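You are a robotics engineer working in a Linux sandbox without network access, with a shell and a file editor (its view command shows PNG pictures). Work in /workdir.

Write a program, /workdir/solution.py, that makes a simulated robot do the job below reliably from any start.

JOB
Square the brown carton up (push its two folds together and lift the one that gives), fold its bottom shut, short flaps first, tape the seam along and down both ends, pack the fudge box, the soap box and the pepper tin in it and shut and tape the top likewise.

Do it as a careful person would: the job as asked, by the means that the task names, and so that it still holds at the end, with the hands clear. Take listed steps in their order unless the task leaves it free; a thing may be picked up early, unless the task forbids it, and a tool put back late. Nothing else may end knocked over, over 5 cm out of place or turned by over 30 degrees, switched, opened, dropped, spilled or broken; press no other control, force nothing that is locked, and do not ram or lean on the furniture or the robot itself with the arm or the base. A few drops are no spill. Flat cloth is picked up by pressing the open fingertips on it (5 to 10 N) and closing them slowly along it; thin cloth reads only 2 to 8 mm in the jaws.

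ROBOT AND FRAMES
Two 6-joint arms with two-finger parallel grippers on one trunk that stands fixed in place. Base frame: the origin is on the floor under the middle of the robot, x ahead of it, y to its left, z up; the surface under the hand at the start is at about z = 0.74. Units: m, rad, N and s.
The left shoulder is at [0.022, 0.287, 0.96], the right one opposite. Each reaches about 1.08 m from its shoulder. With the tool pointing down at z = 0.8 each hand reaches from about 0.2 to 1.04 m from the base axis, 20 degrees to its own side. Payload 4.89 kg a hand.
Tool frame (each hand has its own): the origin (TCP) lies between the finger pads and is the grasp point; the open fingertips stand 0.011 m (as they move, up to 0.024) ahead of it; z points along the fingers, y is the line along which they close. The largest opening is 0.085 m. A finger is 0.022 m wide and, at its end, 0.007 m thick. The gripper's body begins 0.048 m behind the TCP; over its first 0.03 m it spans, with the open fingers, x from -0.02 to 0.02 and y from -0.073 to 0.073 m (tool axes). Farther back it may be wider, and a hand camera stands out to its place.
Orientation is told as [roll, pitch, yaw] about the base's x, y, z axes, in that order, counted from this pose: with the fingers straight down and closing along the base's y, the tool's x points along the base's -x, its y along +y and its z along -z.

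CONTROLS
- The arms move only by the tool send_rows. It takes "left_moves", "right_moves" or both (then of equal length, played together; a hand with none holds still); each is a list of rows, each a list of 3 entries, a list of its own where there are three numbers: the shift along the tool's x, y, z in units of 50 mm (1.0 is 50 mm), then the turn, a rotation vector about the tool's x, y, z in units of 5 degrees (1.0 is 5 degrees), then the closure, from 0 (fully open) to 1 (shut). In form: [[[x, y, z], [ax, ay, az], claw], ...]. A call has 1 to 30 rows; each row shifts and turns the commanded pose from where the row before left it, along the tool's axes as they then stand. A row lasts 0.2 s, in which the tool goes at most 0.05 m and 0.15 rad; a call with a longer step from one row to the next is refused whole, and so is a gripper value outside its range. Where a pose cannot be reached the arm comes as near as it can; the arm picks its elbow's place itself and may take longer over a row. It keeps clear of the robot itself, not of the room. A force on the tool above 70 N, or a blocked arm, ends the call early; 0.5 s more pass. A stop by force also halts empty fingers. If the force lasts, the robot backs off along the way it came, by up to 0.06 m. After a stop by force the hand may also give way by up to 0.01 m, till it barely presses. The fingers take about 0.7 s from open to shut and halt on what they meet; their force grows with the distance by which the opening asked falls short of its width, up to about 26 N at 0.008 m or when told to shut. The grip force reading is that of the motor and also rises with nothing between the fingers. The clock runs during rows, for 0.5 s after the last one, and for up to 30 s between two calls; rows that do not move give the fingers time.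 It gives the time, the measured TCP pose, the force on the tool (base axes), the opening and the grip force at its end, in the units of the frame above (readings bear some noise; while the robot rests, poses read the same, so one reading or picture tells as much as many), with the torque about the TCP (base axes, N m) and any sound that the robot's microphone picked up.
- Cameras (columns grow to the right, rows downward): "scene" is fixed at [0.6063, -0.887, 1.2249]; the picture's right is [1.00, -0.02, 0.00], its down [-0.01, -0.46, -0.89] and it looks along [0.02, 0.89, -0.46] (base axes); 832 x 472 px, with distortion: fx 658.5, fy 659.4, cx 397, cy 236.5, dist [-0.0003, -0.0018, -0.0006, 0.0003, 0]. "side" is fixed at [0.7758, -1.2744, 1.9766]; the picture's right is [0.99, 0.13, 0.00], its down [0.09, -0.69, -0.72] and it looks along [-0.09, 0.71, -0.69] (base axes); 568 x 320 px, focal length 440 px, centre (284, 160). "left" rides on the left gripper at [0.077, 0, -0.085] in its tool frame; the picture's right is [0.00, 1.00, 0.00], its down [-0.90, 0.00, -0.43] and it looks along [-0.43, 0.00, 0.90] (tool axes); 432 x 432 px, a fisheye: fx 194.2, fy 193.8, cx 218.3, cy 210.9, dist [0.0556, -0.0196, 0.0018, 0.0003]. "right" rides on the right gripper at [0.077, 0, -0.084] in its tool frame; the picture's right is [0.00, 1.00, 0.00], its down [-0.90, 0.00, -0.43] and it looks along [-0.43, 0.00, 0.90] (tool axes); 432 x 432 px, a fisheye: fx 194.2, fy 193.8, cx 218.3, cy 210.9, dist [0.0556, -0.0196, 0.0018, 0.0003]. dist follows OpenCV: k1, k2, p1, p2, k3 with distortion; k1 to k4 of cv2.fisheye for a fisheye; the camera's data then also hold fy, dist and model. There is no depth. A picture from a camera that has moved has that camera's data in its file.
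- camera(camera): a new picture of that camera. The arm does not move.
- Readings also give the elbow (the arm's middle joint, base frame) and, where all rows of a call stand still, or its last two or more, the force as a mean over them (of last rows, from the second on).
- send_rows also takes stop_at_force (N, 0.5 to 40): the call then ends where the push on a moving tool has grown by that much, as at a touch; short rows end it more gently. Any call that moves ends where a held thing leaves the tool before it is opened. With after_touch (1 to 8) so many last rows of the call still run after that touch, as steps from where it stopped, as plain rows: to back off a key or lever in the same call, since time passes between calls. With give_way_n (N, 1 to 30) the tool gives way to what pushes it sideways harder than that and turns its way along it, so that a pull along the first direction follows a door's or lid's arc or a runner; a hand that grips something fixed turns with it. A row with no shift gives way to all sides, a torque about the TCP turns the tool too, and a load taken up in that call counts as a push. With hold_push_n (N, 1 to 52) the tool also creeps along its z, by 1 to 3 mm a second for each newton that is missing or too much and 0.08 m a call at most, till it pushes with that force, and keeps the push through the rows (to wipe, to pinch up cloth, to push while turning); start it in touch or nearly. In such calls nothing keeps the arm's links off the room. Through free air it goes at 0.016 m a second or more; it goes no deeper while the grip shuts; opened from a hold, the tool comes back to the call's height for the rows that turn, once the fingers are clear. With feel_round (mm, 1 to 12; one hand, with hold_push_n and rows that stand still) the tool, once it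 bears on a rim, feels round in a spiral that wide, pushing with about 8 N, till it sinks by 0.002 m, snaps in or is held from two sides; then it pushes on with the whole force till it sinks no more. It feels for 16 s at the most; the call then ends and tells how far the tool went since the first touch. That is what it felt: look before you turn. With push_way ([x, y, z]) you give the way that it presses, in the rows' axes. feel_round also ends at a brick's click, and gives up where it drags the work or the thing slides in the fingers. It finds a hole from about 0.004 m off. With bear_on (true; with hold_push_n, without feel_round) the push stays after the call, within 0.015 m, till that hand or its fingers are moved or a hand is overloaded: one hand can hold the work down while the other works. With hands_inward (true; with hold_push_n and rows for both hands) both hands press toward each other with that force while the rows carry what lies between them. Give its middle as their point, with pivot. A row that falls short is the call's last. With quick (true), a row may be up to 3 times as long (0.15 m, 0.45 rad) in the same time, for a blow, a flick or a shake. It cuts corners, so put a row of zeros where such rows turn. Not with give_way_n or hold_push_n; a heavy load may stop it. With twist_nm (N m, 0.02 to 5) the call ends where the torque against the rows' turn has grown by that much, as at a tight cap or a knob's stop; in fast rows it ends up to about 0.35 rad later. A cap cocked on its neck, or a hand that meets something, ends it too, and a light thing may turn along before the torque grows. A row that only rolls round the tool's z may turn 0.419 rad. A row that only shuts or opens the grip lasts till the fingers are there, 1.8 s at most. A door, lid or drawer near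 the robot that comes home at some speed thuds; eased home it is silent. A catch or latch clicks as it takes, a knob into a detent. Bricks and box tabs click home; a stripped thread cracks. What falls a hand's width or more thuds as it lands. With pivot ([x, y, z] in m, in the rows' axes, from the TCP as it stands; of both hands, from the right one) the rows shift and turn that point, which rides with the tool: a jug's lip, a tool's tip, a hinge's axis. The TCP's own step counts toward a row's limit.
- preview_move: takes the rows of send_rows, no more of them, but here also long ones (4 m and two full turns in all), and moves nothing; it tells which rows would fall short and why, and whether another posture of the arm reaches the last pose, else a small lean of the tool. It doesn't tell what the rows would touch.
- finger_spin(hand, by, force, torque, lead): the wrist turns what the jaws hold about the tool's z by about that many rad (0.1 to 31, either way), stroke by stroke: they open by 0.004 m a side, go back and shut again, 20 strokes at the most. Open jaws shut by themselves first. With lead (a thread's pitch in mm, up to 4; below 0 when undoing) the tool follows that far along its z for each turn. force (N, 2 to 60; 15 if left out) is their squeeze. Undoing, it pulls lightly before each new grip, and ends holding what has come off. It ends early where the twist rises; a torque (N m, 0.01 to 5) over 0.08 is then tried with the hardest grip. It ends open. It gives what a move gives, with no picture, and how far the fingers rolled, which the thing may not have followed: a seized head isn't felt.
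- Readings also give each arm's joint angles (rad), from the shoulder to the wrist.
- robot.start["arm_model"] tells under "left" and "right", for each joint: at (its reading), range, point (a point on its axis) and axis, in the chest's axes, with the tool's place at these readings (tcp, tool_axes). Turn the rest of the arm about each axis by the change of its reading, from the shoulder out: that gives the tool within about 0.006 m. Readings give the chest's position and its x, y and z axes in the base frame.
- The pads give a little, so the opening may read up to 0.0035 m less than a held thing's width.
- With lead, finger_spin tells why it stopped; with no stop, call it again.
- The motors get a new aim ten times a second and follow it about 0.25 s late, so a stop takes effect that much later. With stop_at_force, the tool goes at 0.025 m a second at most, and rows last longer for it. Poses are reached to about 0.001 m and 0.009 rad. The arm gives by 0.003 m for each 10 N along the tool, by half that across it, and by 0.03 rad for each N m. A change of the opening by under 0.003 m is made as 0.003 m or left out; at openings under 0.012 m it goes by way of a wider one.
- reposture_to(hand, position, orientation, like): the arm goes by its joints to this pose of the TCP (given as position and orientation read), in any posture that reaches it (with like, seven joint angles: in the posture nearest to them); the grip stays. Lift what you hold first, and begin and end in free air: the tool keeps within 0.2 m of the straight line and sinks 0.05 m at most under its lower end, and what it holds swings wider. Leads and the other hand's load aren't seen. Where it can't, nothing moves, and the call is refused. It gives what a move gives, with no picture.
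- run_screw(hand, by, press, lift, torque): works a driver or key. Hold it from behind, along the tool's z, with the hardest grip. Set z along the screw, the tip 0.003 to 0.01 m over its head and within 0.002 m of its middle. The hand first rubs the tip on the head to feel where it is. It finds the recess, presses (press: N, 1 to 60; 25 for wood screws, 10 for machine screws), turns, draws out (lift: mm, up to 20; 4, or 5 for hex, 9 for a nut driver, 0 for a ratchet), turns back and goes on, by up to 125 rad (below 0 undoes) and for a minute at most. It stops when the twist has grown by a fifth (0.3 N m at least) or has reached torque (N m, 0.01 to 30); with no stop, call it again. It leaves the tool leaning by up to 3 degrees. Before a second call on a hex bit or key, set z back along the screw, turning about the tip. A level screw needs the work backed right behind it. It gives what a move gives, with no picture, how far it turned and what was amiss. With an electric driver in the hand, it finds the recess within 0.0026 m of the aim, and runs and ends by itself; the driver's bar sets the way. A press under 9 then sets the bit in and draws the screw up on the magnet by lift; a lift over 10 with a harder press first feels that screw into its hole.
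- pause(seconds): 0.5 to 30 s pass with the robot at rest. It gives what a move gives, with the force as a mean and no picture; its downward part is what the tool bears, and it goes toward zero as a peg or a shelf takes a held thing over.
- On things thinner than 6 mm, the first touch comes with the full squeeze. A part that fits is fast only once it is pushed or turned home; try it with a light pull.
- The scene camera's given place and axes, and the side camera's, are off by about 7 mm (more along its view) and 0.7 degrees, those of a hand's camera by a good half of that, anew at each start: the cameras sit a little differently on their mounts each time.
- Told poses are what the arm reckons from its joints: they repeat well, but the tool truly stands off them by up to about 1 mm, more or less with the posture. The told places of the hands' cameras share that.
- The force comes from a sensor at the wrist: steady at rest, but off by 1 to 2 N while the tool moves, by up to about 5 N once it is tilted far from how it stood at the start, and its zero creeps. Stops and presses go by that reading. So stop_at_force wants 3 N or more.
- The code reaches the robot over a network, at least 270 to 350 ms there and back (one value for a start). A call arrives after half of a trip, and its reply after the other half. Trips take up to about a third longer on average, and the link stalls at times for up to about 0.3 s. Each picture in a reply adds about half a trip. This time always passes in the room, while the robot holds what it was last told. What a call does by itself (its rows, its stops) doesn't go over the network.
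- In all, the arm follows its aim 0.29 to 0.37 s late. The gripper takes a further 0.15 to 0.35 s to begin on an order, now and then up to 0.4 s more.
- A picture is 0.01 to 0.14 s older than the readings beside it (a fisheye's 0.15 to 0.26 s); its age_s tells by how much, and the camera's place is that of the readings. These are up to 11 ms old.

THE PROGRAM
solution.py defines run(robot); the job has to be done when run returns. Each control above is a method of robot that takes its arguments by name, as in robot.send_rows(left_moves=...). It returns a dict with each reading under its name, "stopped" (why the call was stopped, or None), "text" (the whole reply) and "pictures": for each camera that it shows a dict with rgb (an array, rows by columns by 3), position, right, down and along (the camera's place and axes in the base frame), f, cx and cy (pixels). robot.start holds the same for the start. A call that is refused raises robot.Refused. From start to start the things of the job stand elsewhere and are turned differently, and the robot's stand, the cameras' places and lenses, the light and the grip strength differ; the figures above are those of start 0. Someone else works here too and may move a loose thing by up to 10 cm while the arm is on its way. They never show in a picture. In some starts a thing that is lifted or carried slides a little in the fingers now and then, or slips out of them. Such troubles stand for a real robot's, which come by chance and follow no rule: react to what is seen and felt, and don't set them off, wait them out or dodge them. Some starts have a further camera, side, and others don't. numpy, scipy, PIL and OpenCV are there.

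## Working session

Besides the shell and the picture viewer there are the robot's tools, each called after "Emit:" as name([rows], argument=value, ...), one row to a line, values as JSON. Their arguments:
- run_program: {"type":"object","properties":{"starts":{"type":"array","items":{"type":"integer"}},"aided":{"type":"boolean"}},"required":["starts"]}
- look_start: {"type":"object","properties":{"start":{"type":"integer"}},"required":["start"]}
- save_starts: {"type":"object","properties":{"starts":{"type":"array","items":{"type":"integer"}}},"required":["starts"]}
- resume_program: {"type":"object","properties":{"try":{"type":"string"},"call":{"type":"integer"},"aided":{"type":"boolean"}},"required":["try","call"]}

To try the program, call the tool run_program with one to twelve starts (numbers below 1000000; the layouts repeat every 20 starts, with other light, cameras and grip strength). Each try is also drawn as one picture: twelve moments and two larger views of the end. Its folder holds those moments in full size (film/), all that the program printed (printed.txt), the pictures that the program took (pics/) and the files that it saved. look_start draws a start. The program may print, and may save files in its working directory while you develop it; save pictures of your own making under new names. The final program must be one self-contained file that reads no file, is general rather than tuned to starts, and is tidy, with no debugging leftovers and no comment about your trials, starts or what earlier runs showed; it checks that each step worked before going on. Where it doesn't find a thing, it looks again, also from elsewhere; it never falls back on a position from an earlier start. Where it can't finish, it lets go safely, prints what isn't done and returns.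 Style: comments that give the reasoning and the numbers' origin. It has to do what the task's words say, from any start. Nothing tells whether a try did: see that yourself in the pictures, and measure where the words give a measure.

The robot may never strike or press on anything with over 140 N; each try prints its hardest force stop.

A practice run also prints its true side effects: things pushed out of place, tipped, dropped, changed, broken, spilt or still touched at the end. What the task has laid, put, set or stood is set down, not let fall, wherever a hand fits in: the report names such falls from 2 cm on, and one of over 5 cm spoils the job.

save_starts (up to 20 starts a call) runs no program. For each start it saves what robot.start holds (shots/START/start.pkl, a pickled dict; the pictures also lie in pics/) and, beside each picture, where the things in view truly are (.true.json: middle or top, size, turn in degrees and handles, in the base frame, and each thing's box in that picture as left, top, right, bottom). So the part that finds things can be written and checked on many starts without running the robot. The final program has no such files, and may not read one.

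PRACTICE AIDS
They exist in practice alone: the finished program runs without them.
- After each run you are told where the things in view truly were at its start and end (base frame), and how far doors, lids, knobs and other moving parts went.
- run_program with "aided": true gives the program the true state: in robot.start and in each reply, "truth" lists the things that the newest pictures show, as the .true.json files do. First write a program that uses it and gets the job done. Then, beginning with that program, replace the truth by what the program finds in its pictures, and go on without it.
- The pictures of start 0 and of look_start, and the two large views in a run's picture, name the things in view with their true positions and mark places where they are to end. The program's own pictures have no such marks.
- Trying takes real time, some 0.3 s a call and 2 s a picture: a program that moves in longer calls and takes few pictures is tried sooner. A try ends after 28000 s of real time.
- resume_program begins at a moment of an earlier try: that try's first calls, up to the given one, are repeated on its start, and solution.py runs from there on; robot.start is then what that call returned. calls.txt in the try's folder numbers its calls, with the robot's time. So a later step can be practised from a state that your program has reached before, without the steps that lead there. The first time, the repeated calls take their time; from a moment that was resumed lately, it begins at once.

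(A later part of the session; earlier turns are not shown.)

Emit:
run_program(starts=[6,7,17,1,2,3,4,5], aided=true)

```text
start 6: the program ran to its end; ended at 576 s after 254 calls; force stops 0; side effects: none; picture: runs/029_start6/film.png
truly, at the start (base frame, m): brown carton middle [0.436, -0.131, 0.742], turned -72.0 degrees; fudge box middle [0.44, 0.16, 0.767], turned -88.0 degrees; brown carton inside top [0.394, -0.144, 0.828], turned -72.0 degrees; soap box middle [0.55, 0.163, 0.766], turned -88.0 degrees; pepper tin middle [0.66, 0.167, 0.768], turned -88.0 degrees; red tape gun middle [0.555, -0.462, 0.769], turned -3.0 degrees; narrow board middle [0.55, 0.163, 0.744], turned -88.0 degrees; open gear bag middle [0.81, 0.185, 0.794]; brown carton back top flap middle [0.577, -0.264, 0.752], turned to 0.0 degrees (shut 90.0, open 0.0); brown carton right wall middle [0.498, -0.326, 0.745], turned to 2.0 degrees (shut 90.0, open 0.0); brown carton back wall middle [0.488, -0.293, 0.752], turned to 178.0 degrees (shut 90.0, open 0.0); brown carton right bottom flap middle [0.413, -0.353, 0.745], turned to -0.0 degrees (shut 90.0, open 0.0); brown carton back bottom flap middle [0.398, -0.321, 0.752], turned to 0.0 degrees (shut 90.0, open 0.0); teal shorts middle [0.847, -0.484, 0.773], its own corners (two of the hem, then the upper outer ends) [[0.798, -0.473, 0.741], [0.804, -0.591, 0.741], [0.913, -0.605, 0.744], [0.939, -0.455, 0.743]], the middle of its top edge [0.868, -0.56, 0.741], 18% lying open; carton leaflet middle [0.847, -0.123, 0.873], turned -90.0 degrees; brown carton front top flap middle [0.526, -0.102, 0.742], turned to 0.0 degrees (shut 90.0, open 0.0)
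truly, at the end (base frame, m): brown carton middle [0.455, -0.227, 0.876], turned -24.0 degrees; fudge box middle [0.44, 0.16, 0.767], turned -88.0 degrees; brown carton inside top [0.49, -0.147, 0.921], turned -24.0 degrees; soap box middle [0.55, 0.163, 0.766], turned -88.0 degrees; pepper tin middle [0.66, 0.167, 0.768], turned -88.0 degrees; brown carton right bottom flap middle [0.561, -0.179, 0.922], turned to 91.2 degrees (shut 90.0, open 0.0); brown carton right wall middle [0.6, -0.196, 0.876], turned to 90.8 degrees (shut 90.0, open 0.0); brown carton front bottom flap middle [0.472, -0.187, 0.927], turned to 90.2 degrees (shut 90.0, open 0.0); brown carton left bottom flap middle [0.417, -0.115, 0.922], turned to 91.2 degrees (shut 90.0, open 0.0); brown carton back bottom flap middle [0.505, -0.106, 0.927], turned to 90.3 degrees (shut 90.0, open 0.0); brown carton left wall middle [0.377, -0.098, 0.876], turned to 90.8 degrees (shut 90.0, open 0.0); brown carton back wall middle [0.522, -0.067, 0.876], turned to 89.2 degrees (shut 90.0, open 0.0); brown carton right top flap middle [0.6, -0.196, 0.787], turned to 0.0 degrees (shut 90.0, open 0.0); carton leaflet middle [0.847, -0.123, 0.873], turned -90.0 degrees; brown carton front top flap middle [0.455, -0.227, 0.783], turned to 0.4 degrees (shut 90.0, open 0.0); red tape gun middle [0.556, -0.461, 0.769], turned -3.0 degrees
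truly, parts that move: brown carton back top flap turns from 90 (shut) to 0 (open) degrees: 0 at the start, 0 to 1.3 on the way, 1.3 at the end; brown carton right wall turns from 90 (shut) to 0 (open) degrees: 2 at the start, 2 to 133.7 on the way, 90.8 at the end; brown carton back wall turns from 90 (shut) to 0 (open) degrees: 178 at the start, 46.3 to 178 on the way, 89.2 at the end; brown carton right bottom flap turns from 90 (shut) to 0 (open) degrees: -0 at the start, -0 to 150.9 on the way, 91.2 at the end; brown carton back bottom flap turns from 90 (shut) to 0 (open) degrees: 0 at the start, 0 to 90.3 on the way, 90.3 at the end; brown carton front top flap turns from 90 (shut) to 0 (open) degrees: 0 at the start, 0 to 0.8 on the way, 0.4 at the end; brown carton left top flap turns from 90 (shut) to 0 (open) degrees: 0 at the start, 0 to 0 on the way, 0 at the end; brown carton left wall turns from 90 (shut) to 0 (open) degrees: 2 at the start, 2 to 133.7 on the way, 90.8 at the end
stand on, try 1: a move ended early (out of reach)
stand on, try 2: a place is out of reach
stand on, try 3: a place is out of reach
stand on, try 4: a place is out of reach
FAILED Trouble('a place is out of reach')

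start 7: the program ran to its end; ended at 940 s after 453 calls; force stops 0; side effects: none; picture: runs/029_start7/film.png
truly, at the start (base frame, m): brown carton middle [0.633, -0.088, 0.742], turned -45.0 degrees; fudge box middle [0.539, 0.241, 0.767], turned 144.0 degrees; brown carton inside top [0.601, -0.12, 0.828], turned -45.0 degrees; soap box middle [0.474, 0.153, 0.766], turned 144.0 degrees; pepper tin middle [0.409, 0.064, 0.768], turned 144.0 degrees; open gear bag middle [0.654, 0.35, 0.794]; brown carton front bottom flap middle [0.567, -0.155, 0.742], turned to 0.0 degrees (shut 90.0, open 0.0); brown carton left bottom flap middle [0.544, -0.127, 0.749], turned to 0.0 degrees (shut 90.0, open 0.0); brown carton back bottom flap middle [0.687, -0.275, 0.752], turned to 0.0 degrees (shut 90.0, open 0.0); carton leaflet middle [0.908, 0.152, 0.873], turned -45.0 degrees; brown carton right bottom flap middle [0.714, -0.297, 0.745], turned to -0.0 degrees (shut 90.0, open 0.0); narrow board middle [0.474, 0.153, 0.744], turned 144.0 degrees; brown carton left wall middle [0.608, -0.064, 0.749], turned to 2.0 degrees (shut 90.0, open 0.0); brown carton back wall middle [0.753, -0.209, 0.752], turned to 178.0 degrees (shut 90.0, open 0.0); brown carton right wall middle [0.778, -0.234, 0.745], turned to 2.0 degrees (shut 90.0, open 0.0); brown carton left top flap middle [0.672, 0.0, 0.749], turned to 0.0 degrees (shut 90.0, open 0.0)
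truly, at the end (base frame, m): brown carton middle [0.566, -0.19, 0.876], turned -34.0 degrees; fudge box middle [0.539, 0.241, 0.767], turned 144.0 degrees; brown carton inside top [0.614, -0.118, 0.921], turned -34.0 degrees; soap box middle [0.474, 0.153, 0.766], turned 144.0 degrees; pepper tin middle [0.409, 0.064, 0.768], turned 144.0 degrees; brown carton left bottom flap middle [0.549, -0.074, 0.923], turned to 90.7 degrees (shut 90.0, open 0.0); brown carton back bottom flap middle [0.638, -0.081, 0.927], turned to 90.3 degrees (shut 90.0, open 0.0); brown carton left wall middle [0.513, -0.05, 0.876], turned to 90.1 degrees (shut 90.0, open 0.0); brown carton back wall middle [0.662, -0.045, 0.876], turned to 89.9 degrees (shut 90.0, open 0.0); brown carton front bottom flap middle [0.59, -0.154, 0.927], turned to 90.1 degrees (shut 90.0, open 0.0); brown carton right wall middle [0.716, -0.185, 0.876], turned to 90.1 degrees (shut 90.0, open 0.0); brown carton right bottom flap middle [0.68, -0.162, 0.919], turned to 95.1 degrees (shut 90.0, open 0.0); brown carton left top flap middle [0.513, -0.05, 0.787], turned to -0.0 degrees (shut 90.0, open 0.0); brown carton back top flap middle [0.661, -0.047, 0.783], turned to 1.9 degrees (shut 90.0, open 0.0); brown carton right top flap middle [0.715, -0.185, 0.787], turned to -0.0 degrees (shut 90.0, open 0.0); brown carton front top flap middle [0.566, -0.19, 0.783], turned to -0.1 degrees (shut 90.0, open 0.0)
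truly, parts that move: brown carton front bottom flap turns from 90 (shut) to 0 (open) degrees: 0 at the start, 0 to 90.3 on the way, 90.1 at the end; brown carton left bottom flap turns from 90 (shut) to 0 (open) degrees: 0 at the start, 0 to 145.2 on the way, 90.7 at the end; brown carton back bottom flap turns from 90 (shut) to 0 (open) degrees: 0 at the start, 0 to 90.4 on the way, 90.3 at the end; brown carton right bottom flap turns from 90 (shut) to 0 (open) degrees: -0 at the start, -0 to 157.9 on the way, 95.1 at the end; brown carton left wall turns from 90 (shut) to 0 (open) degrees: 2 at the start, 2 to 134.4 on the way, 90.1 at the end; brown carton back wall turns from 90 (shut) to 0 (open) degrees: 178 at the start, 45.6 to 178 on the way, 89.9 at the end; brown carton right wall turns from 90 (shut) to 0 (open) degrees: 2 at the start, 2 to 134.4 on the way, 90.1 at the end; brown carton left top flap turns from 90 (shut) to 0 (open) degrees: 0 at the start, 0 to 0 on the way, -0 at the end
tape, try 1: the tape does not cover the seam and both ends
take gun, try 1: what the hand held has left it
tape, try 2: the tape does not cover the seam and both ends
return gun, try 1: what the hand held has left it
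return gun, try 2: a place is out of reach
return gun, try 3: a place is out of reach
return gun, try 4: a place is out of reach
tape, try 3: a place is out of reach
FAILED Trouble('a place is out of reach')

start 17: the program ran to its end; ended at 1090 s after 516 calls; force stops 0; side effects: none; picture: runs/029_start17/film.png
truly, at the start (base frame, m): brown carton middle [0.647, -0.104, 0.742], turned -39.0 degrees; fudge box middle [0.404, 0.011, 0.767], turned -41.0 degrees; brown carton inside top [0.619, -0.139, 0.828], turned -39.0 degrees; soap box middle [0.476, 0.095, 0.766], turned -41.0 degrees; pepper tin middle [0.548, 0.178, 0.768], turned -41.0 degrees; open gear bag middle [0.654, 0.35, 0.794]; brown carton back bottom flap middle [0.72, -0.284, 0.752], turned to 0.0 degrees (shut 90.0, open 0.0); brown carton front bottom flap middle [0.588, -0.177, 0.742], turned to 0.0 degrees (shut 90.0, open 0.0); brown carton right bottom flap middle [0.75, -0.303, 0.745], turned to -0.0 degrees (shut 90.0, open 0.0); brown carton left bottom flap middle [0.563, -0.152, 0.749], turned to 0.0 degrees (shut 90.0, open 0.0); brown carton back wall middle [0.779, -0.211, 0.752], turned to 178.0 degrees (shut 90.0, open 0.0); carton leaflet middle [0.901, 0.126, 0.873], turned -40.0 degrees; brown carton right wall middle [0.807, -0.233, 0.745], turned to 2.0 degrees (shut 90.0, open 0.0); brown carton left wall middle [0.62, -0.082, 0.749], turned to 2.0 degrees (shut 90.0, open 0.0); narrow board middle [0.476, 0.095, 0.744], turned -41.0 degrees; brown carton left top flap middle [0.677, -0.012, 0.749], turned to 0.0 degrees (shut 90.0, open 0.0)
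truly, at the end (base frame, m): brown carton middle [0.561, -0.198, 0.876], turned -26.0 degrees; fudge box middle [0.404, 0.011, 0.767], turned -41.0 degrees; brown carton inside top [0.599, -0.12, 0.921], turned -26.0 degrees; soap box middle [0.476, 0.095, 0.766], turned -41.0 degrees; pepper tin middle [0.548, 0.178, 0.768], turned -41.0 degrees; brown carton left bottom flap middle [0.53, -0.087, 0.923], turned to 90.1 degrees (shut 90.0, open 0.0); brown carton back bottom flap middle [0.623, -0.083, 0.927], turned to 90.3 degrees (shut 90.0, open 0.0); brown carton left wall middle [0.492, -0.067, 0.876], turned to 88.4 degrees (shut 90.0, open 0.0); brown carton back wall middle [0.642, -0.044, 0.876], turned to 91.6 degrees (shut 90.0, open 0.0); brown carton front bottom flap middle [0.58, -0.159, 0.927], turned to 90.2 degrees (shut 90.0, open 0.0); brown carton right bottom flap middle [0.672, -0.155, 0.921], turned to 93.5 degrees (shut 90.0, open 0.0); brown carton right wall middle [0.711, -0.175, 0.876], turned to 88.4 degrees (shut 90.0, open 0.0); brown carton left top flap middle [0.492, -0.067, 0.787], turned to 0.0 degrees (shut 90.0, open 0.0); brown carton back top flap middle [0.641, -0.045, 0.783], turned to 1.3 degrees (shut 90.0, open 0.0); brown carton right top flap middle [0.71, -0.175, 0.787], turned to 0.8 degrees (shut 90.0, open 0.0); narrow board middle [0.476, 0.095, 0.744], turned -41.0 degrees
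truly, parts that move: brown carton back bottom flap turns from 90 (shut) to 0 (open) degrees: 0 at the start, 0 to 90.3 on the way, 90.3 at the end; brown carton front bottom flap turns from 90 (shut) to 0 (open) degrees: 0 at the start, 0 to 90.3 on the way, 90.2 at the end; brown carton right bottom flap turns from 90 (shut) to 0 (open) degrees: -0 at the start, -0 to 155.5 on the way, 93.5 at the end; brown carton left bottom flap turns from 90 (shut) to 0 (open) degrees: 0 at the start, 0 to 145.9 on the way, 90.1 at the end; brown carton back wall turns from 90 (shut) to 0 (open) degrees: 178 at the start, 45.7 to 178 on the way, 91.6 at the end; brown carton right wall turns from 90 (shut) to 0 (open) degrees: 2 at the start, 2 to 134.3 on the way, 88.4 at the end; brown carton left wall turns from 90 (shut) to 0 (open) degrees: 2 at the start, 2 to 134.3 on the way, 88.4 at the end; brown carton left top flap turns from 90 (shut) to 0 (open) degrees: 0 at the start, 0 to 0 on the way, 0 at the end
take gun, try 1: what the hand held has left it
return gun, try 1: what the hand held has left it
return gun, try 2: a place is out of reach
return gun, try 3: a place is out of reach
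return gun, try 4: a place is out of reach
tape, try 1: a place is out of reach
take gun, try 1: a place is out of reach
take gun, try 2: a place is out of reach
take gun, try 3: a move ended early (out of reach)
take gun, try 4: a place is out of reach
tape, try 2: a place is out of reach
return gun, try 1: what the hand held has left it
return gun, try 2: the tape gun is not found
return gun, try 3: the tape gun is not found
return gun, try 4: the tape gun is not found
tape, try 3: the tape gun is not found
FAILED Trouble('the tape gun is not found')

start 1: the program ran to its end; ended at 1049 s after 482 calls; force stops 0; side effects: none; picture: runs/029_start1/film.png
truly, at the start (base frame, m): brown carton middle [0.656, -0.165, 0.742], turned -54.0 degrees; fudge box middle [0.406, 0.014, 0.767], turned -38.0 degrees; brown carton inside top [0.62, -0.192, 0.828], turned -54.0 degrees; soap box middle [0.474, 0.1, 0.766], turned -38.0 degrees; pepper tin middle [0.542, 0.186, 0.768], turned -38.0 degrees; open gear bag middle [0.654, 0.28, 0.794]; brown carton back bottom flap middle [0.681, -0.358, 0.752], turned to 0.0 degrees (shut 90.0, open 0.0); narrow board middle [0.474, 0.1, 0.744], turned -38.0 degrees; brown carton right bottom flap middle [0.705, -0.384, 0.745], turned to -0.0 degrees (shut 90.0, open 0.0); brown carton back wall middle [0.757, -0.302, 0.752], turned to 178.0 degrees (shut 90.0, open 0.0); brown carton right wall middle [0.778, -0.331, 0.745], turned to 2.0 degrees (shut 90.0, open 0.0); brown carton front bottom flap middle [0.581, -0.221, 0.742], turned to 0.0 degrees (shut 90.0, open 0.0); brown carton left bottom flap middle [0.563, -0.19, 0.749], turned to 0.0 degrees (shut 90.0, open 0.0); brown carton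 back top flap middle [0.832, -0.247, 0.752], turned to 0.0 degrees (shut 90.0, open 0.0); brown carton right top flap middle [0.85, -0.277, 0.745], turned to -0.0 degrees (shut 90.0, open 0.0); brown carton left top flap middle [0.708, -0.084, 0.749], turned to 0.0 degrees (shut 90.0, open 0.0)
truly, at the end (base frame, m): brown carton middle [0.677, -0.121, 0.792], turned -25.0 degrees; fudge box middle [0.642, -0.2, 0.761], turned -116.0 degrees; brown carton inside top [0.641, -0.2, 0.748], turned -25.0 degrees; soap box middle [0.626, -0.233, 0.796], turned -114.0 degrees; pepper tin middle [0.658, -0.162, 0.799], turned 57.0 degrees; brown carton left top flap middle [0.57, -0.168, 0.838], turned to 91.1 degrees (shut 90.0, open 0.0); brown carton right top flap middle [0.713, -0.234, 0.838], turned to 91.8 degrees (shut 90.0, open 0.0); brown carton back top flap middle [0.624, -0.241, 0.843], turned to 90.2 degrees (shut 90.0, open 0.0); brown carton front top flap middle [0.659, -0.161, 0.843], turned to 90.3 degrees (shut 90.0, open 0.0); brown carton left wall middle [0.53, -0.15, 0.792], turned to 89.5 degrees (shut 90.0, open 0.0); brown carton right wall middle [0.752, -0.251, 0.792], turned to 89.5 degrees (shut 90.0, open 0.0); brown carton back wall middle [0.606, -0.28, 0.792], turned to 90.5 degrees (shut 90.0, open 0.0); brown carton left bottom flap middle [0.57, -0.168, 0.745], turned to 89.7 degrees (shut 90.0, open 0.0); brown carton back bottom flap middle [0.624, -0.241, 0.742], turned to 90.0 degrees (shut 90.0, open 0.0); brown carton front bottom flap middle [0.659, -0.161, 0.742], turned to 90.0 degrees (shut 90.0, open 0.0); narrow board middle [0.474, 0.1, 0.744], turned -38.0 degrees
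truly, parts that move: brown carton back bottom flap turns from 90 (shut) to 0 (open) degrees: 0 at the start, 0 to 90.3 on the way, 90 at the end; brown carton right bottom flap turns from 90 (shut) to 0 (open) degrees: -0 at the start, -0 to 148.7 on the way, 89.7 at the end; brown carton back wall turns from 90 (shut) to 0 (open) degrees: 178 at the start, 45.2 to 178 on the way, 90.5 at the end; brown carton right wall turns from 90 (shut) to 0 (open) degrees: 2 at the start, 2 to 134.8 on the way, 89.5 at the end; brown carton front bottom flap turns from 90 (shut) to 0 (open) degrees: 0 at the start, 0 to 90.4 on the way, 90 at the end; brown carton left bottom flap turns from 90 (shut) to 0 (open) degrees: 0 at the start, 0 to 151.8 on the way, 89.7 at the end; brown carton back top flap turns from 90 (shut) to 0 (open) degrees: 0 at the start, 0 to 90.4 on the way, 90.2 at the end; brown carton right top flap turns from 90 (shut) to 0 (open) degrees: -0 at the start, -0 to 151.8 on the way, 91.8 at the end
square up, try 1: a hand has come down on something
pack, try 1: the soap box is not in the jaws
DONE

start 2: the program ran to its end; ended at 1623 s after 764 calls; force stops 0; side effects: none; picture: runs/029_start2/film.png
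truly, at the start (base frame, m): brown carton middle [0.637, -0.063, 0.742], turned -46.0 degrees; fudge box middle [0.368, 0.117, 0.767], turned -44.0 degrees; brown carton inside top [0.605, -0.094, 0.828], turned -46.0 degrees; soap box middle [0.445, 0.196, 0.766], turned -44.0 degrees; pepper tin middle [0.522, 0.275, 0.768], turned -44.0 degrees; brown carton back bottom flap middle [0.687, -0.25, 0.752], turned to 0.0 degrees (shut 90.0, open 0.0); brown carton right bottom flap middle [0.714, -0.273, 0.745], turned to -0.0 degrees (shut 90.0, open 0.0); brown carton back wall middle [0.755, -0.185, 0.752], turned to 178.0 degrees (shut 90.0, open 0.0); brown carton right wall middle [0.779, -0.21, 0.745], turned to 2.0 degrees (shut 90.0, open 0.0); brown carton back top flap middle [0.822, -0.12, 0.752], turned to 0.0 degrees (shut 90.0, open 0.0); red tape gun middle [0.928, -0.293, 0.769], turned 42.0 degrees; narrow board middle [0.445, 0.196, 0.744], turned -44.0 degrees; brown carton front bottom flap middle [0.569, -0.128, 0.742], turned to 0.0 degrees (shut 90.0, open 0.0); brown carton left bottom flap middle [0.548, -0.1, 0.749], turned to 0.0 degrees (shut 90.0, open 0.0); open gear bag middle [0.654, 0.421, 0.794]; brown carton left wall middle [0.612, -0.037, 0.749], turned to 2.0 degrees (shut 90.0, open 0.0)
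truly, at the end (base frame, m): brown carton middle [0.687, -0.002, 0.792], turned -24.0 degrees; fudge box middle [0.652, -0.084, 0.761], turned -113.0 degrees; brown carton inside top [0.652, -0.081, 0.748], turned -24.0 degrees; soap box middle [0.637, -0.113, 0.796], turned -114.0 degrees; pepper tin middle [0.667, -0.045, 0.799], turned 52.0 degrees; brown carton left top flap middle [0.58, -0.05, 0.839], turned to 90.7 degrees (shut 90.0, open 0.0); brown carton right top flap middle [0.724, -0.113, 0.839], turned to 90.8 degrees (shut 90.0, open 0.0); brown carton front top flap middle [0.669, -0.041, 0.843], turned to 90.3 degrees (shut 90.0, open 0.0); brown carton left wall middle [0.54, -0.032, 0.792], turned to 89.7 degrees (shut 90.0, open 0.0); brown carton right wall middle [0.763, -0.131, 0.792], turned to 89.7 degrees (shut 90.0, open 0.0); brown carton back top flap middle [0.635, -0.122, 0.843], turned to 90.1 degrees (shut 90.0, open 0.0); red tape gun middle [0.931, -0.296, 0.769], turned 42.0 degrees; brown carton left bottom flap middle [0.58, -0.05, 0.745], turned to 89.7 degrees (shut 90.0, open 0.0); brown carton right bottom flap middle [0.724, -0.113, 0.747], turned to 92.2 degrees (shut 90.0, open 0.0); narrow board middle [0.445, 0.196, 0.744], turned -44.0 degrees; brown carton front bottom flap middle [0.669, -0.041, 0.742], turned to 90.0 degrees (shut 90.0, open 0.0)
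truly, parts that move: brown carton back bottom flap turns from 90 (shut) to 0 (open) degrees: 0 at the start, 0 to 90.3 on the way, 90 at the end; brown carton right bottom flap turns from 90 (shut) to 0 (open) degrees: -0 at the start, -0 to 159.4 on the way, 92.2 at the end; brown carton back wall turns from 90 (shut) to 0 (open) degrees: 178 at the start, 45.4 to 178 on the way, 90.3 at the end; brown carton right wall turns from 90 (shut) to 0 (open) degrees: 2 at the start, 2 to 134.6 on the way, 89.7 at the end; brown carton back top flap turns from 90 (shut) to 0 (open) degrees: 0 at the start, -1.5 to 90.3 on the way, 90.1 at the end; brown carton front bottom flap turns from 90 (shut) to 0 (open) degrees: 0 at the start, 0 to 90.3 on the way, 90 at the end; brown carton left bottom flap turns from 90 (shut) to 0 (open) degrees: 0 at the start, 0 to 143.4 on the way, 89.7 at the end; brown carton left wall turns from 90 (shut) to 0 (open) degrees: 2 at the start, 2 to 134.6 on the way, 89.7 at the end
pack, try 1: the fudge box is not in its place
pack, try 2: the carton is not found
pack, try 3: the carton is not found
tape, try 1: the tape does not cover the seam and both ends
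tape, try 2: the tape does not cover the seam and both ends
tape, try 3: the tape does not cover the seam and both ends
FAILED Trouble('the tape does not cover the seam and both ends')

start 3: the program ran to its end; ended at 1210 s after 565 calls; force stops 0; side effects: none; picture: runs/029_start3/film.png
truly, at the start (base frame, m): brown carton middle [0.646, -0.095, 0.742], turned -49.0 degrees; fudge box middle [0.581, 0.199, 0.767], turned 133.0 degrees; brown carton inside top [0.612, -0.125, 0.828], turned -49.0 degrees; soap box middle [0.5, 0.124, 0.766], turned 133.0 degrees; pepper tin middle [0.419, 0.049, 0.768], turned 133.0 degrees; open gear bag middle [0.69, 0.386, 0.794]; brown carton back bottom flap middle [0.687, -0.285, 0.752], turned to 0.0 degrees (shut 90.0, open 0.0); brown carton front bottom flap middle [0.575, -0.157, 0.742], turned to 0.0 degrees (shut 90.0, open 0.0); brown carton left bottom flap middle [0.555, -0.128, 0.749], turned to 0.0 degrees (shut 90.0, open 0.0); brown carton right bottom flap middle [0.712, -0.309, 0.745], turned to -0.0 degrees (shut 90.0, open 0.0); narrow board middle [0.5, 0.124, 0.744], turned 133.0 degrees; brown carton back wall middle [0.757, -0.224, 0.752], turned to 178.0 degrees (shut 90.0, open 0.0); brown carton left wall middle [0.623, -0.069, 0.749], turned to 2.0 degrees (shut 90.0, open 0.0); brown carton right wall middle [0.781, -0.25, 0.745], turned to 2.0 degrees (shut 90.0, open 0.0); carton leaflet middle [0.9, 0.154, 0.873], turned -42.0 degrees; brown carton back top flap middle [0.828, -0.162, 0.752], turned to 0.0 degrees (shut 90.0, open 0.0)
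truly, at the end (base frame, m): brown carton middle [0.718, -0.04, 0.792], turned -27.0 degrees; fudge box middle [0.678, -0.121, 0.761], turned 63.0 degrees; brown carton inside top [0.679, -0.117, 0.748], turned -27.0 degrees; soap box middle [0.664, -0.152, 0.796], turned 64.0 degrees; pepper tin middle [0.7, -0.076, 0.799], turned -129.0 degrees; brown carton left top flap middle [0.61, -0.082, 0.838], turned to 90.9 degrees (shut 90.0, open 0.0); brown carton front top flap middle [0.699, -0.078, 0.843], turned to 90.3 degrees (shut 90.0, open 0.0); brown carton right top flap middle [0.75, -0.154, 0.839], turned to 90.0 degrees (shut 90.0, open 0.0); brown carton left wall middle [0.571, -0.064, 0.792], turned to 89.1 degrees (shut 90.0, open 0.0); brown carton right wall middle [0.789, -0.173, 0.792], turned to 89.1 degrees (shut 90.0, open 0.0); brown carton back top flap middle [0.662, -0.158, 0.843], turned to 90.3 degrees (shut 90.0, open 0.0); brown carton left bottom flap middle [0.61, -0.082, 0.746], turned to 90.9 degrees (shut 90.0, open 0.0); narrow board middle [0.5, 0.124, 0.744], turned 133.0 degrees; red tape gun middle [1.01, -0.391, 0.769], turned 80.0 degrees; brown carton front bottom flap middle [0.699, -0.078, 0.742], turned to 90.0 degrees (shut 90.0, open 0.0); brown carton back wall middle [0.643, -0.196, 0.792], turned to 90.9 degrees (shut 90.0, open 0.0)
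truly, parts that move: brown carton back bottom flap turns from 90 (shut) to 0 (open) degrees: 0 at the start, 0 to 90.3 on the way, 90 at the end; brown carton front bottom flap turns from 90 (shut) to 0 (open) degrees: 0 at the start, 0 to 90.3 on the way, 90 at the end; brown carton left bottom flap turns from 90 (shut) to 0 (open) degrees: 0 at the start, 0 to 156.8 on the way, 90.9 at the end; brown carton right bottom flap turns from 90 (shut) to 0 (open) degrees: -0 at the start, -0 to 143.3 on the way, 89.7 at the end; brown carton back wall turns from 90 (shut) to 0 (open) degrees: 178 at the start, 45.5 to 178 on the way, 90.9 at the end; brown carton left wall turns from 90 (shut) to 0 (open) degrees: 2 at the start, 2 to 134.5 on the way, 89.1 at the end; brown carton right wall turns from 90 (shut) to 0 (open) degrees: 2 at the start, 2 to 134.5 on the way, 89.1 at the end; brown carton back top flap turns from 90 (shut) to 0 (open) degrees: 0 at the start, 0 to 90.3 on the way, 90.3 at the end
tape, try 1: the tape does not cover the seam and both ends
take gun, try 1: what the hand held has left it
take gun, try 2: a place is out of reach
take gun, try 3: a place is out of reach
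take gun, try 4: a place is out of reach
tape, try 2: a place is out of reach
take gun, try 1: a place is out of reach
take gun, try 2: a place is out of reach
take gun, try 3: a place is out of reach
take gun, try 4: a place is out of reach
tape, try 3: a place is out of reach
FAILED Trouble('a place is out of reach')

start 4: the program ran to its end; ended at 1344 s after 628 calls; force stops 0; side effects: none; picture: runs/029_start4/film.png
truly, at the start (base frame, m): brown carton middle [0.644, -0.081, 0.742], turned -17.0 degrees; fudge box middle [0.402, 0.008, 0.767], turned -36.0 degrees; brown carton inside top [0.631, -0.124, 0.828], turned -17.0 degrees; soap box middle [0.468, 0.097, 0.766], turned -36.0 degrees; pepper tin middle [0.533, 0.185, 0.768], turned -36.0 degrees; narrow board middle [0.468, 0.097, 0.744], turned -36.0 degrees; open gear bag middle [0.654, 0.35, 0.794]; brown carton left top flap middle [0.635, 0.015, 0.749], turned to 0.0 degrees (shut 90.0, open 0.0); brown carton left bottom flap middle [0.584, -0.158, 0.749], turned to 0.0 degrees (shut 90.0, open 0.0); brown carton front bottom flap middle [0.617, -0.171, 0.742], turned to 0.0 degrees (shut 90.0, open 0.0); brown carton front top flap middle [0.67, 0.009, 0.742], turned to 0.0 degrees (shut 90.0, open 0.0); brown carton back bottom flap middle [0.78, -0.22, 0.752], turned to 0.0 degrees (shut 90.0, open 0.0); brown carton left wall middle [0.61, -0.071, 0.749], turned to 2.0 degrees (shut 90.0, open 0.0); brown carton right bottom flap middle [0.815, -0.226, 0.745], turned to -0.0 degrees (shut 90.0, open 0.0); brown carton back wall middle [0.807, -0.13, 0.752], turned to 178.0 degrees (shut 90.0, open 0.0); brown carton right wall middle [0.84, -0.14, 0.745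], turned to 2.0 degrees (shut 90.0, open 0.0)
truly, at the end (base frame, m): brown carton middle [0.689, -0.064, 0.792], turned -25.0 degrees; fudge box middle [0.655, -0.144, 0.761], turned -115.0 degrees; brown carton inside top [0.652, -0.143, 0.748], turned -25.0 degrees; soap box middle [0.638, -0.176, 0.796], turned -115.0 degrees; pepper tin middle [0.671, -0.102, 0.799], turned 69.0 degrees; brown carton left top flap middle [0.582, -0.109, 0.838], turned to 90.9 degrees (shut 90.0, open 0.0); brown carton front top flap middle [0.671, -0.103, 0.843], turned to 90.3 degrees (shut 90.0, open 0.0); brown carton right top flap middle [0.724, -0.177, 0.839], turned to 90.6 degrees (shut 90.0, open 0.0); brown carton left wall middle [0.543, -0.091, 0.792], turned to 89.2 degrees (shut 90.0, open 0.0); brown carton right wall middle [0.763, -0.195, 0.792], turned to 89.2 degrees (shut 90.0, open 0.0); brown carton back top flap middle [0.635, -0.183, 0.843], turned to 90.2 degrees (shut 90.0, open 0.0); brown carton left bottom flap middle [0.582, -0.109, 0.745], turned to 89.7 degrees (shut 90.0, open 0.0); narrow board middle [0.468, 0.097, 0.744], turned -36.0 degrees; red tape gun middle [1.055, -0.31, 0.769], turned 109.0 degrees; brown carton front bottom flap middle [0.671, -0.103, 0.742], turned to 90.0 degrees (shut 90.0, open 0.0); brown carton back wall middle [0.617, -0.222, 0.792], turned to 90.8 degrees (shut 90.0, open 0.0)
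truly, parts that move: brown carton left top flap turns from 90 (shut) to 0 (open) degrees: 0 at the start, 0 to 150.7 on the way, 90.9 at the end; brown carton left bottom flap turns from 90 (shut) to 0 (open) degrees: 0 at the start, 0 to 141.1 on the way, 89.7 at the end; brown carton front bottom flap turns from 90 (shut) to 0 (open) degrees: 0 at the start, 0 to 90.3 on the way, 90 at the end; brown carton front top flap turns from 90 (shut) to 0 (open) degrees: 0 at the start, 0 to 90.3 on the way, 90.3 at the end; brown carton back bottom flap turns from 90 (shut) to 0 (open) degrees: 0 at the start, 0 to 90.3 on the way, 90 at the end; brown carton left wall turns from 90 (shut) to 0 (open) degrees: 2 at the start, 2 to 135 on the way, 89.2 at the end; brown carton right bottom flap turns from 90 (shut) to 0 (open) degrees: -0 at the start, -0 to 162.4 on the way, 94.1 at the end; brown carton back wall turns from 90 (shut) to 0 (open) degrees: 178 at the start, 45 to 178 on the way, 90.8 at the end
tape, try 1: the tape does not cover the seam and both ends
tape, try 2: the tape does not cover the seam and both ends
tape, try 3: what the hand holds is not seen in it
FAILED Trouble('what the hand holds is not seen in it')

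start 5: the program ran to its end; ended at 894 s after 404 calls; force stops 0; side effects: none; picture: runs/029_start5/film.png
truly, at the start (base frame, m): brown carton middle [0.634, -0.143, 0.742], turned -44.0 degrees; fudge box middle [0.432, -0.027, 0.767], turned -45.0 degrees; brown carton inside top [0.603, -0.175, 0.828], turned -44.0 degrees; soap box middle [0.509, 0.051, 0.766], turned -45.0 degrees; pepper tin middle [0.587, 0.129, 0.768], turned -45.0 degrees; open gear bag middle [0.69, 0.315, 0.794]; brown carton back bottom flap middle [0.69, -0.329, 0.752], turned to 0.0 degrees (shut 90.0, open 0.0); brown carton right bottom flap middle [0.717, -0.351, 0.745], turned to -0.0 degrees (shut 90.0, open 0.0); brown carton back wall middle [0.755, -0.262, 0.752], turned to 178.0 degrees (shut 90.0, open 0.0); brown carton front bottom flap middle [0.568, -0.21, 0.742], turned to 0.0 degrees (shut 90.0, open 0.0); narrow board middle [0.509, 0.051, 0.744], turned -45.0 degrees; brown carton right wall middle [0.78, -0.287, 0.745], turned to 2.0 degrees (shut 90.0, open 0.0); brown carton left bottom flap middle [0.546, -0.183, 0.749], turned to 0.0 degrees (shut 90.0, open 0.0); carton leaflet middle [0.926, 0.091, 0.873], turned -42.0 degrees; brown carton left top flap middle [0.672, -0.055, 0.749], turned to 0.0 degrees (shut 90.0, open 0.0); brown carton left wall middle [0.609, -0.119, 0.749], turned to 2.0 degrees (shut 90.0, open 0.0)
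truly, at the end (base frame, m): brown carton middle [0.71, -0.097, 0.792], turned -26.0 degrees; fudge box middle [0.431, -0.024, 0.767], turned -45.0 degrees; brown carton inside top [0.673, -0.175, 0.748], turned -26.0 degrees; soap box middle [0.509, 0.051, 0.766], turned -45.0 degrees; pepper tin middle [0.587, 0.129, 0.768], turned -45.0 degrees; brown carton left top flap middle [0.565, -0.124, 0.882], turned to 1.5 degrees (shut 90.0, open 0.0); brown carton right top flap middle [0.782, -0.228, 0.882], turned to 1.4 degrees (shut 90.0, open 0.0); brown carton front top flap middle [0.71, -0.098, 0.886], turned to 0.6 degrees (shut 90.0, open 0.0); brown carton left wall middle [0.564, -0.123, 0.792], turned to 89.4 degrees (shut 90.0, open 0.0); brown carton right wall middle [0.783, -0.229, 0.792], turned to 89.4 degrees (shut 90.0, open 0.0); red tape gun middle [0.952, -0.356, 0.769], turned 45.0 degrees; brown carton back top flap middle [0.637, -0.254, 0.886], turned to 0.6 degrees (shut 90.0, open 0.0); narrow board middle [0.509, 0.051, 0.744], turned -45.0 degrees; brown carton left bottom flap middle [0.603, -0.141, 0.746], turned to 89.8 degrees (shut 90.0, open 0.0); brown carton front bottom flap middle [0.692, -0.136, 0.742], turned to 90.1 degrees (shut 90.0, open 0.0); brown carton right bottom flap middle [0.744, -0.21, 0.746], turned to 89.8 degrees (shut 90.0, open 0.0)
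truly, parts that move: brown carton back bottom flap turns from 90 (shut) to 0 (open) degrees: 0 at the start, -1.5 to 90.3 on the way, 90 at the end; brown carton right bottom flap turns from 90 (shut) to 0 (open) degrees: -0 at the start, -0 to 152.6 on the way, 89.8 at the end; brown carton back wall turns from 90 (shut) to 0 (open) degrees: 178 at the start, 45 to 178 on the way, 90.6 at the end; brown carton front bottom flap turns from 90 (shut) to 0 (open) degrees: 0 at the start, 0 to 90.3 on the way, 90.1 at the end; brown carton right wall turns from 90 (shut) to 0 (open) degrees: 2 at the start, 2 to 135 on the way, 89.4 at the end; brown carton left bottom flap turns from 90 (shut) to 0 (open) degrees: 0 at the start, 0 to 148 on the way, 89.8 at the end; brown carton left top flap turns from 90 (shut) to 0 (open) degrees: 0 at the start, 0 to 2.5 on the way, 1.5 at the end; brown carton left wall turns from 90 (shut) to 0 (open) degrees: 2 at the start, 2 to 135 on the way, 89.4 at the end
pack, try 1: the carton is not found
pack, try 2: the carton is not found
pack, try 3: the carton is not found
pack, try 4: the carton is not found
pack, try 5: the carton is not found
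pack, try 6: the carton is not found
FAILED Trouble('the carton is not found')
```

```bash
cd /workdir; for k in 6 7; do echo == $k; grep -v "roll \|'touch'\]$\|(old)" runs/029_start$k/log.txt | cut -c1-170 | tail -n +12 | tail -42; done
```

```text
== 6
 281 120 >> tape
 287 124 find_carton<tape carton 0.45/118 moved [-0 1 0.3] err [2 1 0.0] Bbf52 fbf53
 302 134 tape carton 0.32/102 moved [-4 -3 2.0] err [-2 -2 1.9] 
 302 134 >> take_gun
 314 138 spy_gun<take_gun<tape gun 0.66/58 True  moved [5 -2 -0.1] err [1 -1 -0.2]
 321 142 take_gun<tape gun 0.66/48 True  moved [-3 -0 -0.0] err [-2 -1 -0.2]
 347 151 check_gun<tape slip 0.72/44 [ 1.2 -0.1  0.2] true dz dx [ 0. -0. -0.]
 351 154 check_gun<land<lay_tape<tape slip 0.70/44 [ 0.5 -0.3  0.2] true dz dx [ 0.  0. -0.]
 366 163 check_gun<land<lay_tape<tape slip 0.59/43 [-0.5 -0.2  0.1] true dz dx [ 0.  0. -1.]
 425 192 check_gun<land<lay_tape<tape slip 0.59/46 [ 5.2 -1.9  1.8] true dz dx [ 0.  0. -0.]
 443 204   ! move_roller<roll<lay_tape<tape ['heard: snap']
 459 209 >> put_gun_back
 473 213 check_gun<put_gun_back<return_gun<tape slip 0.71/46 [ 0.6 -1.1  0.5] true dz dx [1. 1. 0.]
 477 216 check_gun<put_gun_back<return_gun<tape slip 0.65/46 [ 1.8 -1.5  0.5] true dz dx [ 0.  1. -0.]
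 493 224 spy_gun<return_gun<tape gun 0.70/56 True  moved [0 1 0.1] err [-0 -1 -0.2]
 505 229 tape carton 0.59/102 moved [5 1 0.1] err [-1 1 0.0] 
 505 229 taped [1. 1. 1.]
 505 229 >> turn_over
 505 229 >> move_carton
 519 233 find_carton<carry<move_carton<turn_over carton 0.40/44 moved [4 1 1.9] err [3 2 1.9] 
 525 237 find_carton<carry<move_carton<turn_over carton 0.56/94 moved [-0 -1 -0.3] err [-1 0 -0.2] 
 531 241 find_carton<carry<move_carton<turn_over carton 0.41/44 moved [5 3 2.1] err [4 3 1.9] 
 531 242   ! carry<move_carton<turn_over ['right hand out of reach, approached as far as the arm can: row 8 (row 8: joint 6 at its end (1 is at the shoulder); short by 0.
 535 242 PRINT stand on, try 1: a move ended early (out of reach)
 535 243   ! free_hands ['right hand out of reach, approached as far as the arm can: row 3 (row 3: joint 6 at its end (1 is at the shoulder); short by 0.009']
 536 244   ! free_hands ['right hand out of reach, approached as far as the arm can: row 3 (row 3: joint 6 at its end (1 is at the shoulder); short by 0.009']
 540 245 >> turn_over
 540 245 >> move_carton
 540 245 PRINT stand on, try 2: a place is out of reach
 540 246   ! free_hands ['right hand out of reach, approached as far as the arm can: row 3 (row 3: joint 6 at its end (1 is at the shoulder); short by 0.009']
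 549 247   ! free_hands ['right hand out of reach, approached as far as the arm can: row 3 (row 3: joint 6 at its end (1 is at the shoulder); short by 0.009']
 552 248 >> turn_over
 552 248 >> move_carton
 552 248 PRINT stand on, try 3: a place is out of reach
 552 249   ! free_hands ['right hand out of reach, approached as far as the arm can: row 3 (row 3: joint 6 at its end (1 is at the shoulder); short by 0.009']
 561 250   ! free_hands ['right hand out of reach, approached as far as the arm can: row 3 (row 3: joint 6 at its end (1 is at the shoulder); short by 0.009']
 564 251 >> turn_over
 564 251 >> move_carton
 564 251 PRINT stand on, try 4: a place is out of reach
 564 252   ! free_hands ['right hand out of reach, approached as far as the arm can: row 3 (row 3: joint 6 at its end (1 is at the shoulder); short by 0.009']
 573 253   ! free_hands ['right hand out of reach, approached as far as the arm can: row 3 (row 3: joint 6 at its end (1 is at the shoulder); short by 0.009']
 576 254 FAILED Trouble('a place is out of reach') 
== 7
 474 226   ! take_gun<tape ['stopped in row 5 (right hand): the held thing left the tool; the commanded pose is now the measured one']
 477 226 PRINT take gun, try 1: what the hand held has left it
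 482 228 >> put_gun_back
 492 232 >> take_gun
 499 235 spy_gun<take_gun<tape gun 0.67/58 True  moved [-2 -5 1.2] err [1 -3 0.1]
 506 239 take_gun<tape gun 0.77/50 True  moved [-3 -1 1.1] err [-3 -4 1.1]
 532 251 check_gun<tape slip 0.66/42 [ 0.3  1.6 -2.9] true dz dx [ 3. -1. -1.]
 536 254 check_gun<land<lay_tape<tape slip 0.65/42 [ 0.5  1.6 -2.8] true dz dx [ 3. -1. -0.]
 550 263 check_gun<land<lay_tape<tape slip 0.61/42 [ 1.1  1.3 -2.5] true dz dx [ 2. -1. -1.]
 612 294 check_gun<land<lay_tape<tape slip 0.58/46 [ 4.8 -0.5 -0.5] true dz dx [ 3. -0. -1.]
 629 306   ! move_roller<roll<lay_tape<tape ['heard: snap']
 644 311 >> put_gun_back
 656 315 check_gun<put_gun_back<return_gun<tape slip 0.64/46 [ 7.9 -3.6 -3.5] true dz dx [ 6. -4.  0.]
 660 318 check_gun<put_gun_back<return_gun<tape slip 0.59/48 [ 9.  -4.3 -3.2] true dz dx [ 7. -4.  0.]
 673 326 spy_gun<return_gun<tape gun 0.67/56 True  moved [-3 -3 0.2] err [2 -2 0.1]
 684 331 tape carton 0.54/91 moved [3 2 0.2] err [-3 2 -0.2] rbf95
 684 331 taped [1.   1.   0.38]
 684 331 PRINT tape, try 2: the tape does not cover the seam and both ends
 693 334 >> tape
 698 338 find_carton<tape carton 0.46/68 moved [1 -2 0.0] err [-2 -0 -0.2] rbf95
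 714 348 tape carton 0.52/61 moved [4 0 0.7] err [3 -1 0.7] rbf95
 714 348 tape carton 0.52/61 moved [4 0 0.7] err [3 -1 0.7] rbf95
 714 348 >> take_gun
 723 351 spy_gun<take_gun<tape gun 0.66/58 True  moved [-0 -1 0.5] err [2 -3 0.6]
 730 355 take_gun<tape gun 0.76/50 True  moved [-3 -1 1.1] err [-2 -4 1.7]
 753 365 check_gun<tape slip 0.60/42 [-1.5  1.2 -2.1] true dz dx [ 1. -0. -1.]
 756 368 check_gun<land<lay_tape<tape slip 0.61/42 [-1.3  1.2 -2. ] true dz dx [ 1. -0. -1.]
 774 379 check_gun<land<lay_tape<tape slip 0.55/42 [-0.8  1.7 -1.8] true dz dx [ 0.  0. -1.]
 835 409 check_gun<land<lay_tape<tape slip 0.57/46 [ 5.4 -1.3  0.8] true dz dx [ 1.  0. -1.]
 851 420   ! move_roller<roll<lay_tape<tape ['heard: snap']
 866 425 >> put_gun_back
 866 426   ! put_gun_back<return_gun<tape ['heard: thud', 'stopped in row 24 (right hand): the held thing left the tool; the commanded pose is now the measured one']
 872 426 PRINT return gun, try 1: what the hand held has left it
 875 428 >> put_gun_back
 890 435 spy_gun<return_gun<tape gun 0.71/64 True  moved [66 -92 55.8] err [0 -1 0.3]
 890 435 PRINT return gun, try 2: a place is out of reach
 906 441 spy_gun<return_gun<tape gun 0.70/64 True  moved [66 -92 55.9] err [0 -1 0.5]
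 906 441 PRINT return gun, try 3: a place is out of reach
 923 447 spy_gun<return_gun<tape gun 0.71/64 True  moved [66 -92 55.8] err [0 -2 0.4]
 923 447 PRINT return gun, try 4: a place is out of reach
 934 450 PRINT tape, try 3: a place is out of reach
 940 453 FAILED Trouble('a place is out of reach') 
```

```bash
cd /workdir && grep -H "taped\|thud\|PRINT.*left it" runs/029_start*/log.txt | sed 's/runs.029_start//; s/.log.txt//' | cut -c1-150
```

```text
1: 466 213 taped [1. 1. 1.]
1:1048 482 taped [1. 1. 1.]
17: 310 149 PRINT take gun, try 1: what the hand held has left it
17: 479 236   ! put_gun_back<return_gun<tape ['heard: thud', 'stopped in row 8 (right hand): the held thing left the tool; the commanded pose is now t
17: 482 236 PRINT return gun, try 1: what the hand held has left it
17: 820 408   ! put_gun_back<return_gun<tape ['heard: thud', 'stopped in row 5 (right hand): the held thing left the tool; the commanded pose is now t
17: 822 408 PRINT return gun, try 1: what the hand held has left it
2: 456 211 taped [1. 1. 1.]
2:1161 534 taped [1.   0.25 1.  ]
2:1389 648 taped [1.   0.38 1.  ]
2:1614 761 taped [1.   0.38 1.  ]
3: 459 216 taped [1. 1. 1.]
3:1008 472 taped [1.   0.12 0.5 ]
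3:1061 499 PRINT take gun, try 1: what the hand held has left it
4: 465 214 taped [1.   0.88 1.  ]
4:1020 471 taped [1.  0.5 1. ]
4:1246 584 taped [1. 0. 1.]
4:1327 624   ! put_gun_back<free_hands ['heard: thud', 'stopped in row 30 (right hand): the held thing left the tool; the commanded pose is now the me
5: 455 211 taped [1.   0.88 1.  ]
6: 505 229 taped [1. 1. 1.]
7: 426 199 taped [1.   1.   0.38]
7: 477 226 PRINT take gun, try 1: what the hand held has left it
7: 684 331 taped [1.   1.   0.38]
7: 866 426   ! put_gun_back<return_gun<tape ['heard: thud', 'stopped in row 24 (right hand): the held thing left the tool; the commanded pose is now t
7: 872 426 PRINT return gun, try 1: what the hand held has left it
```

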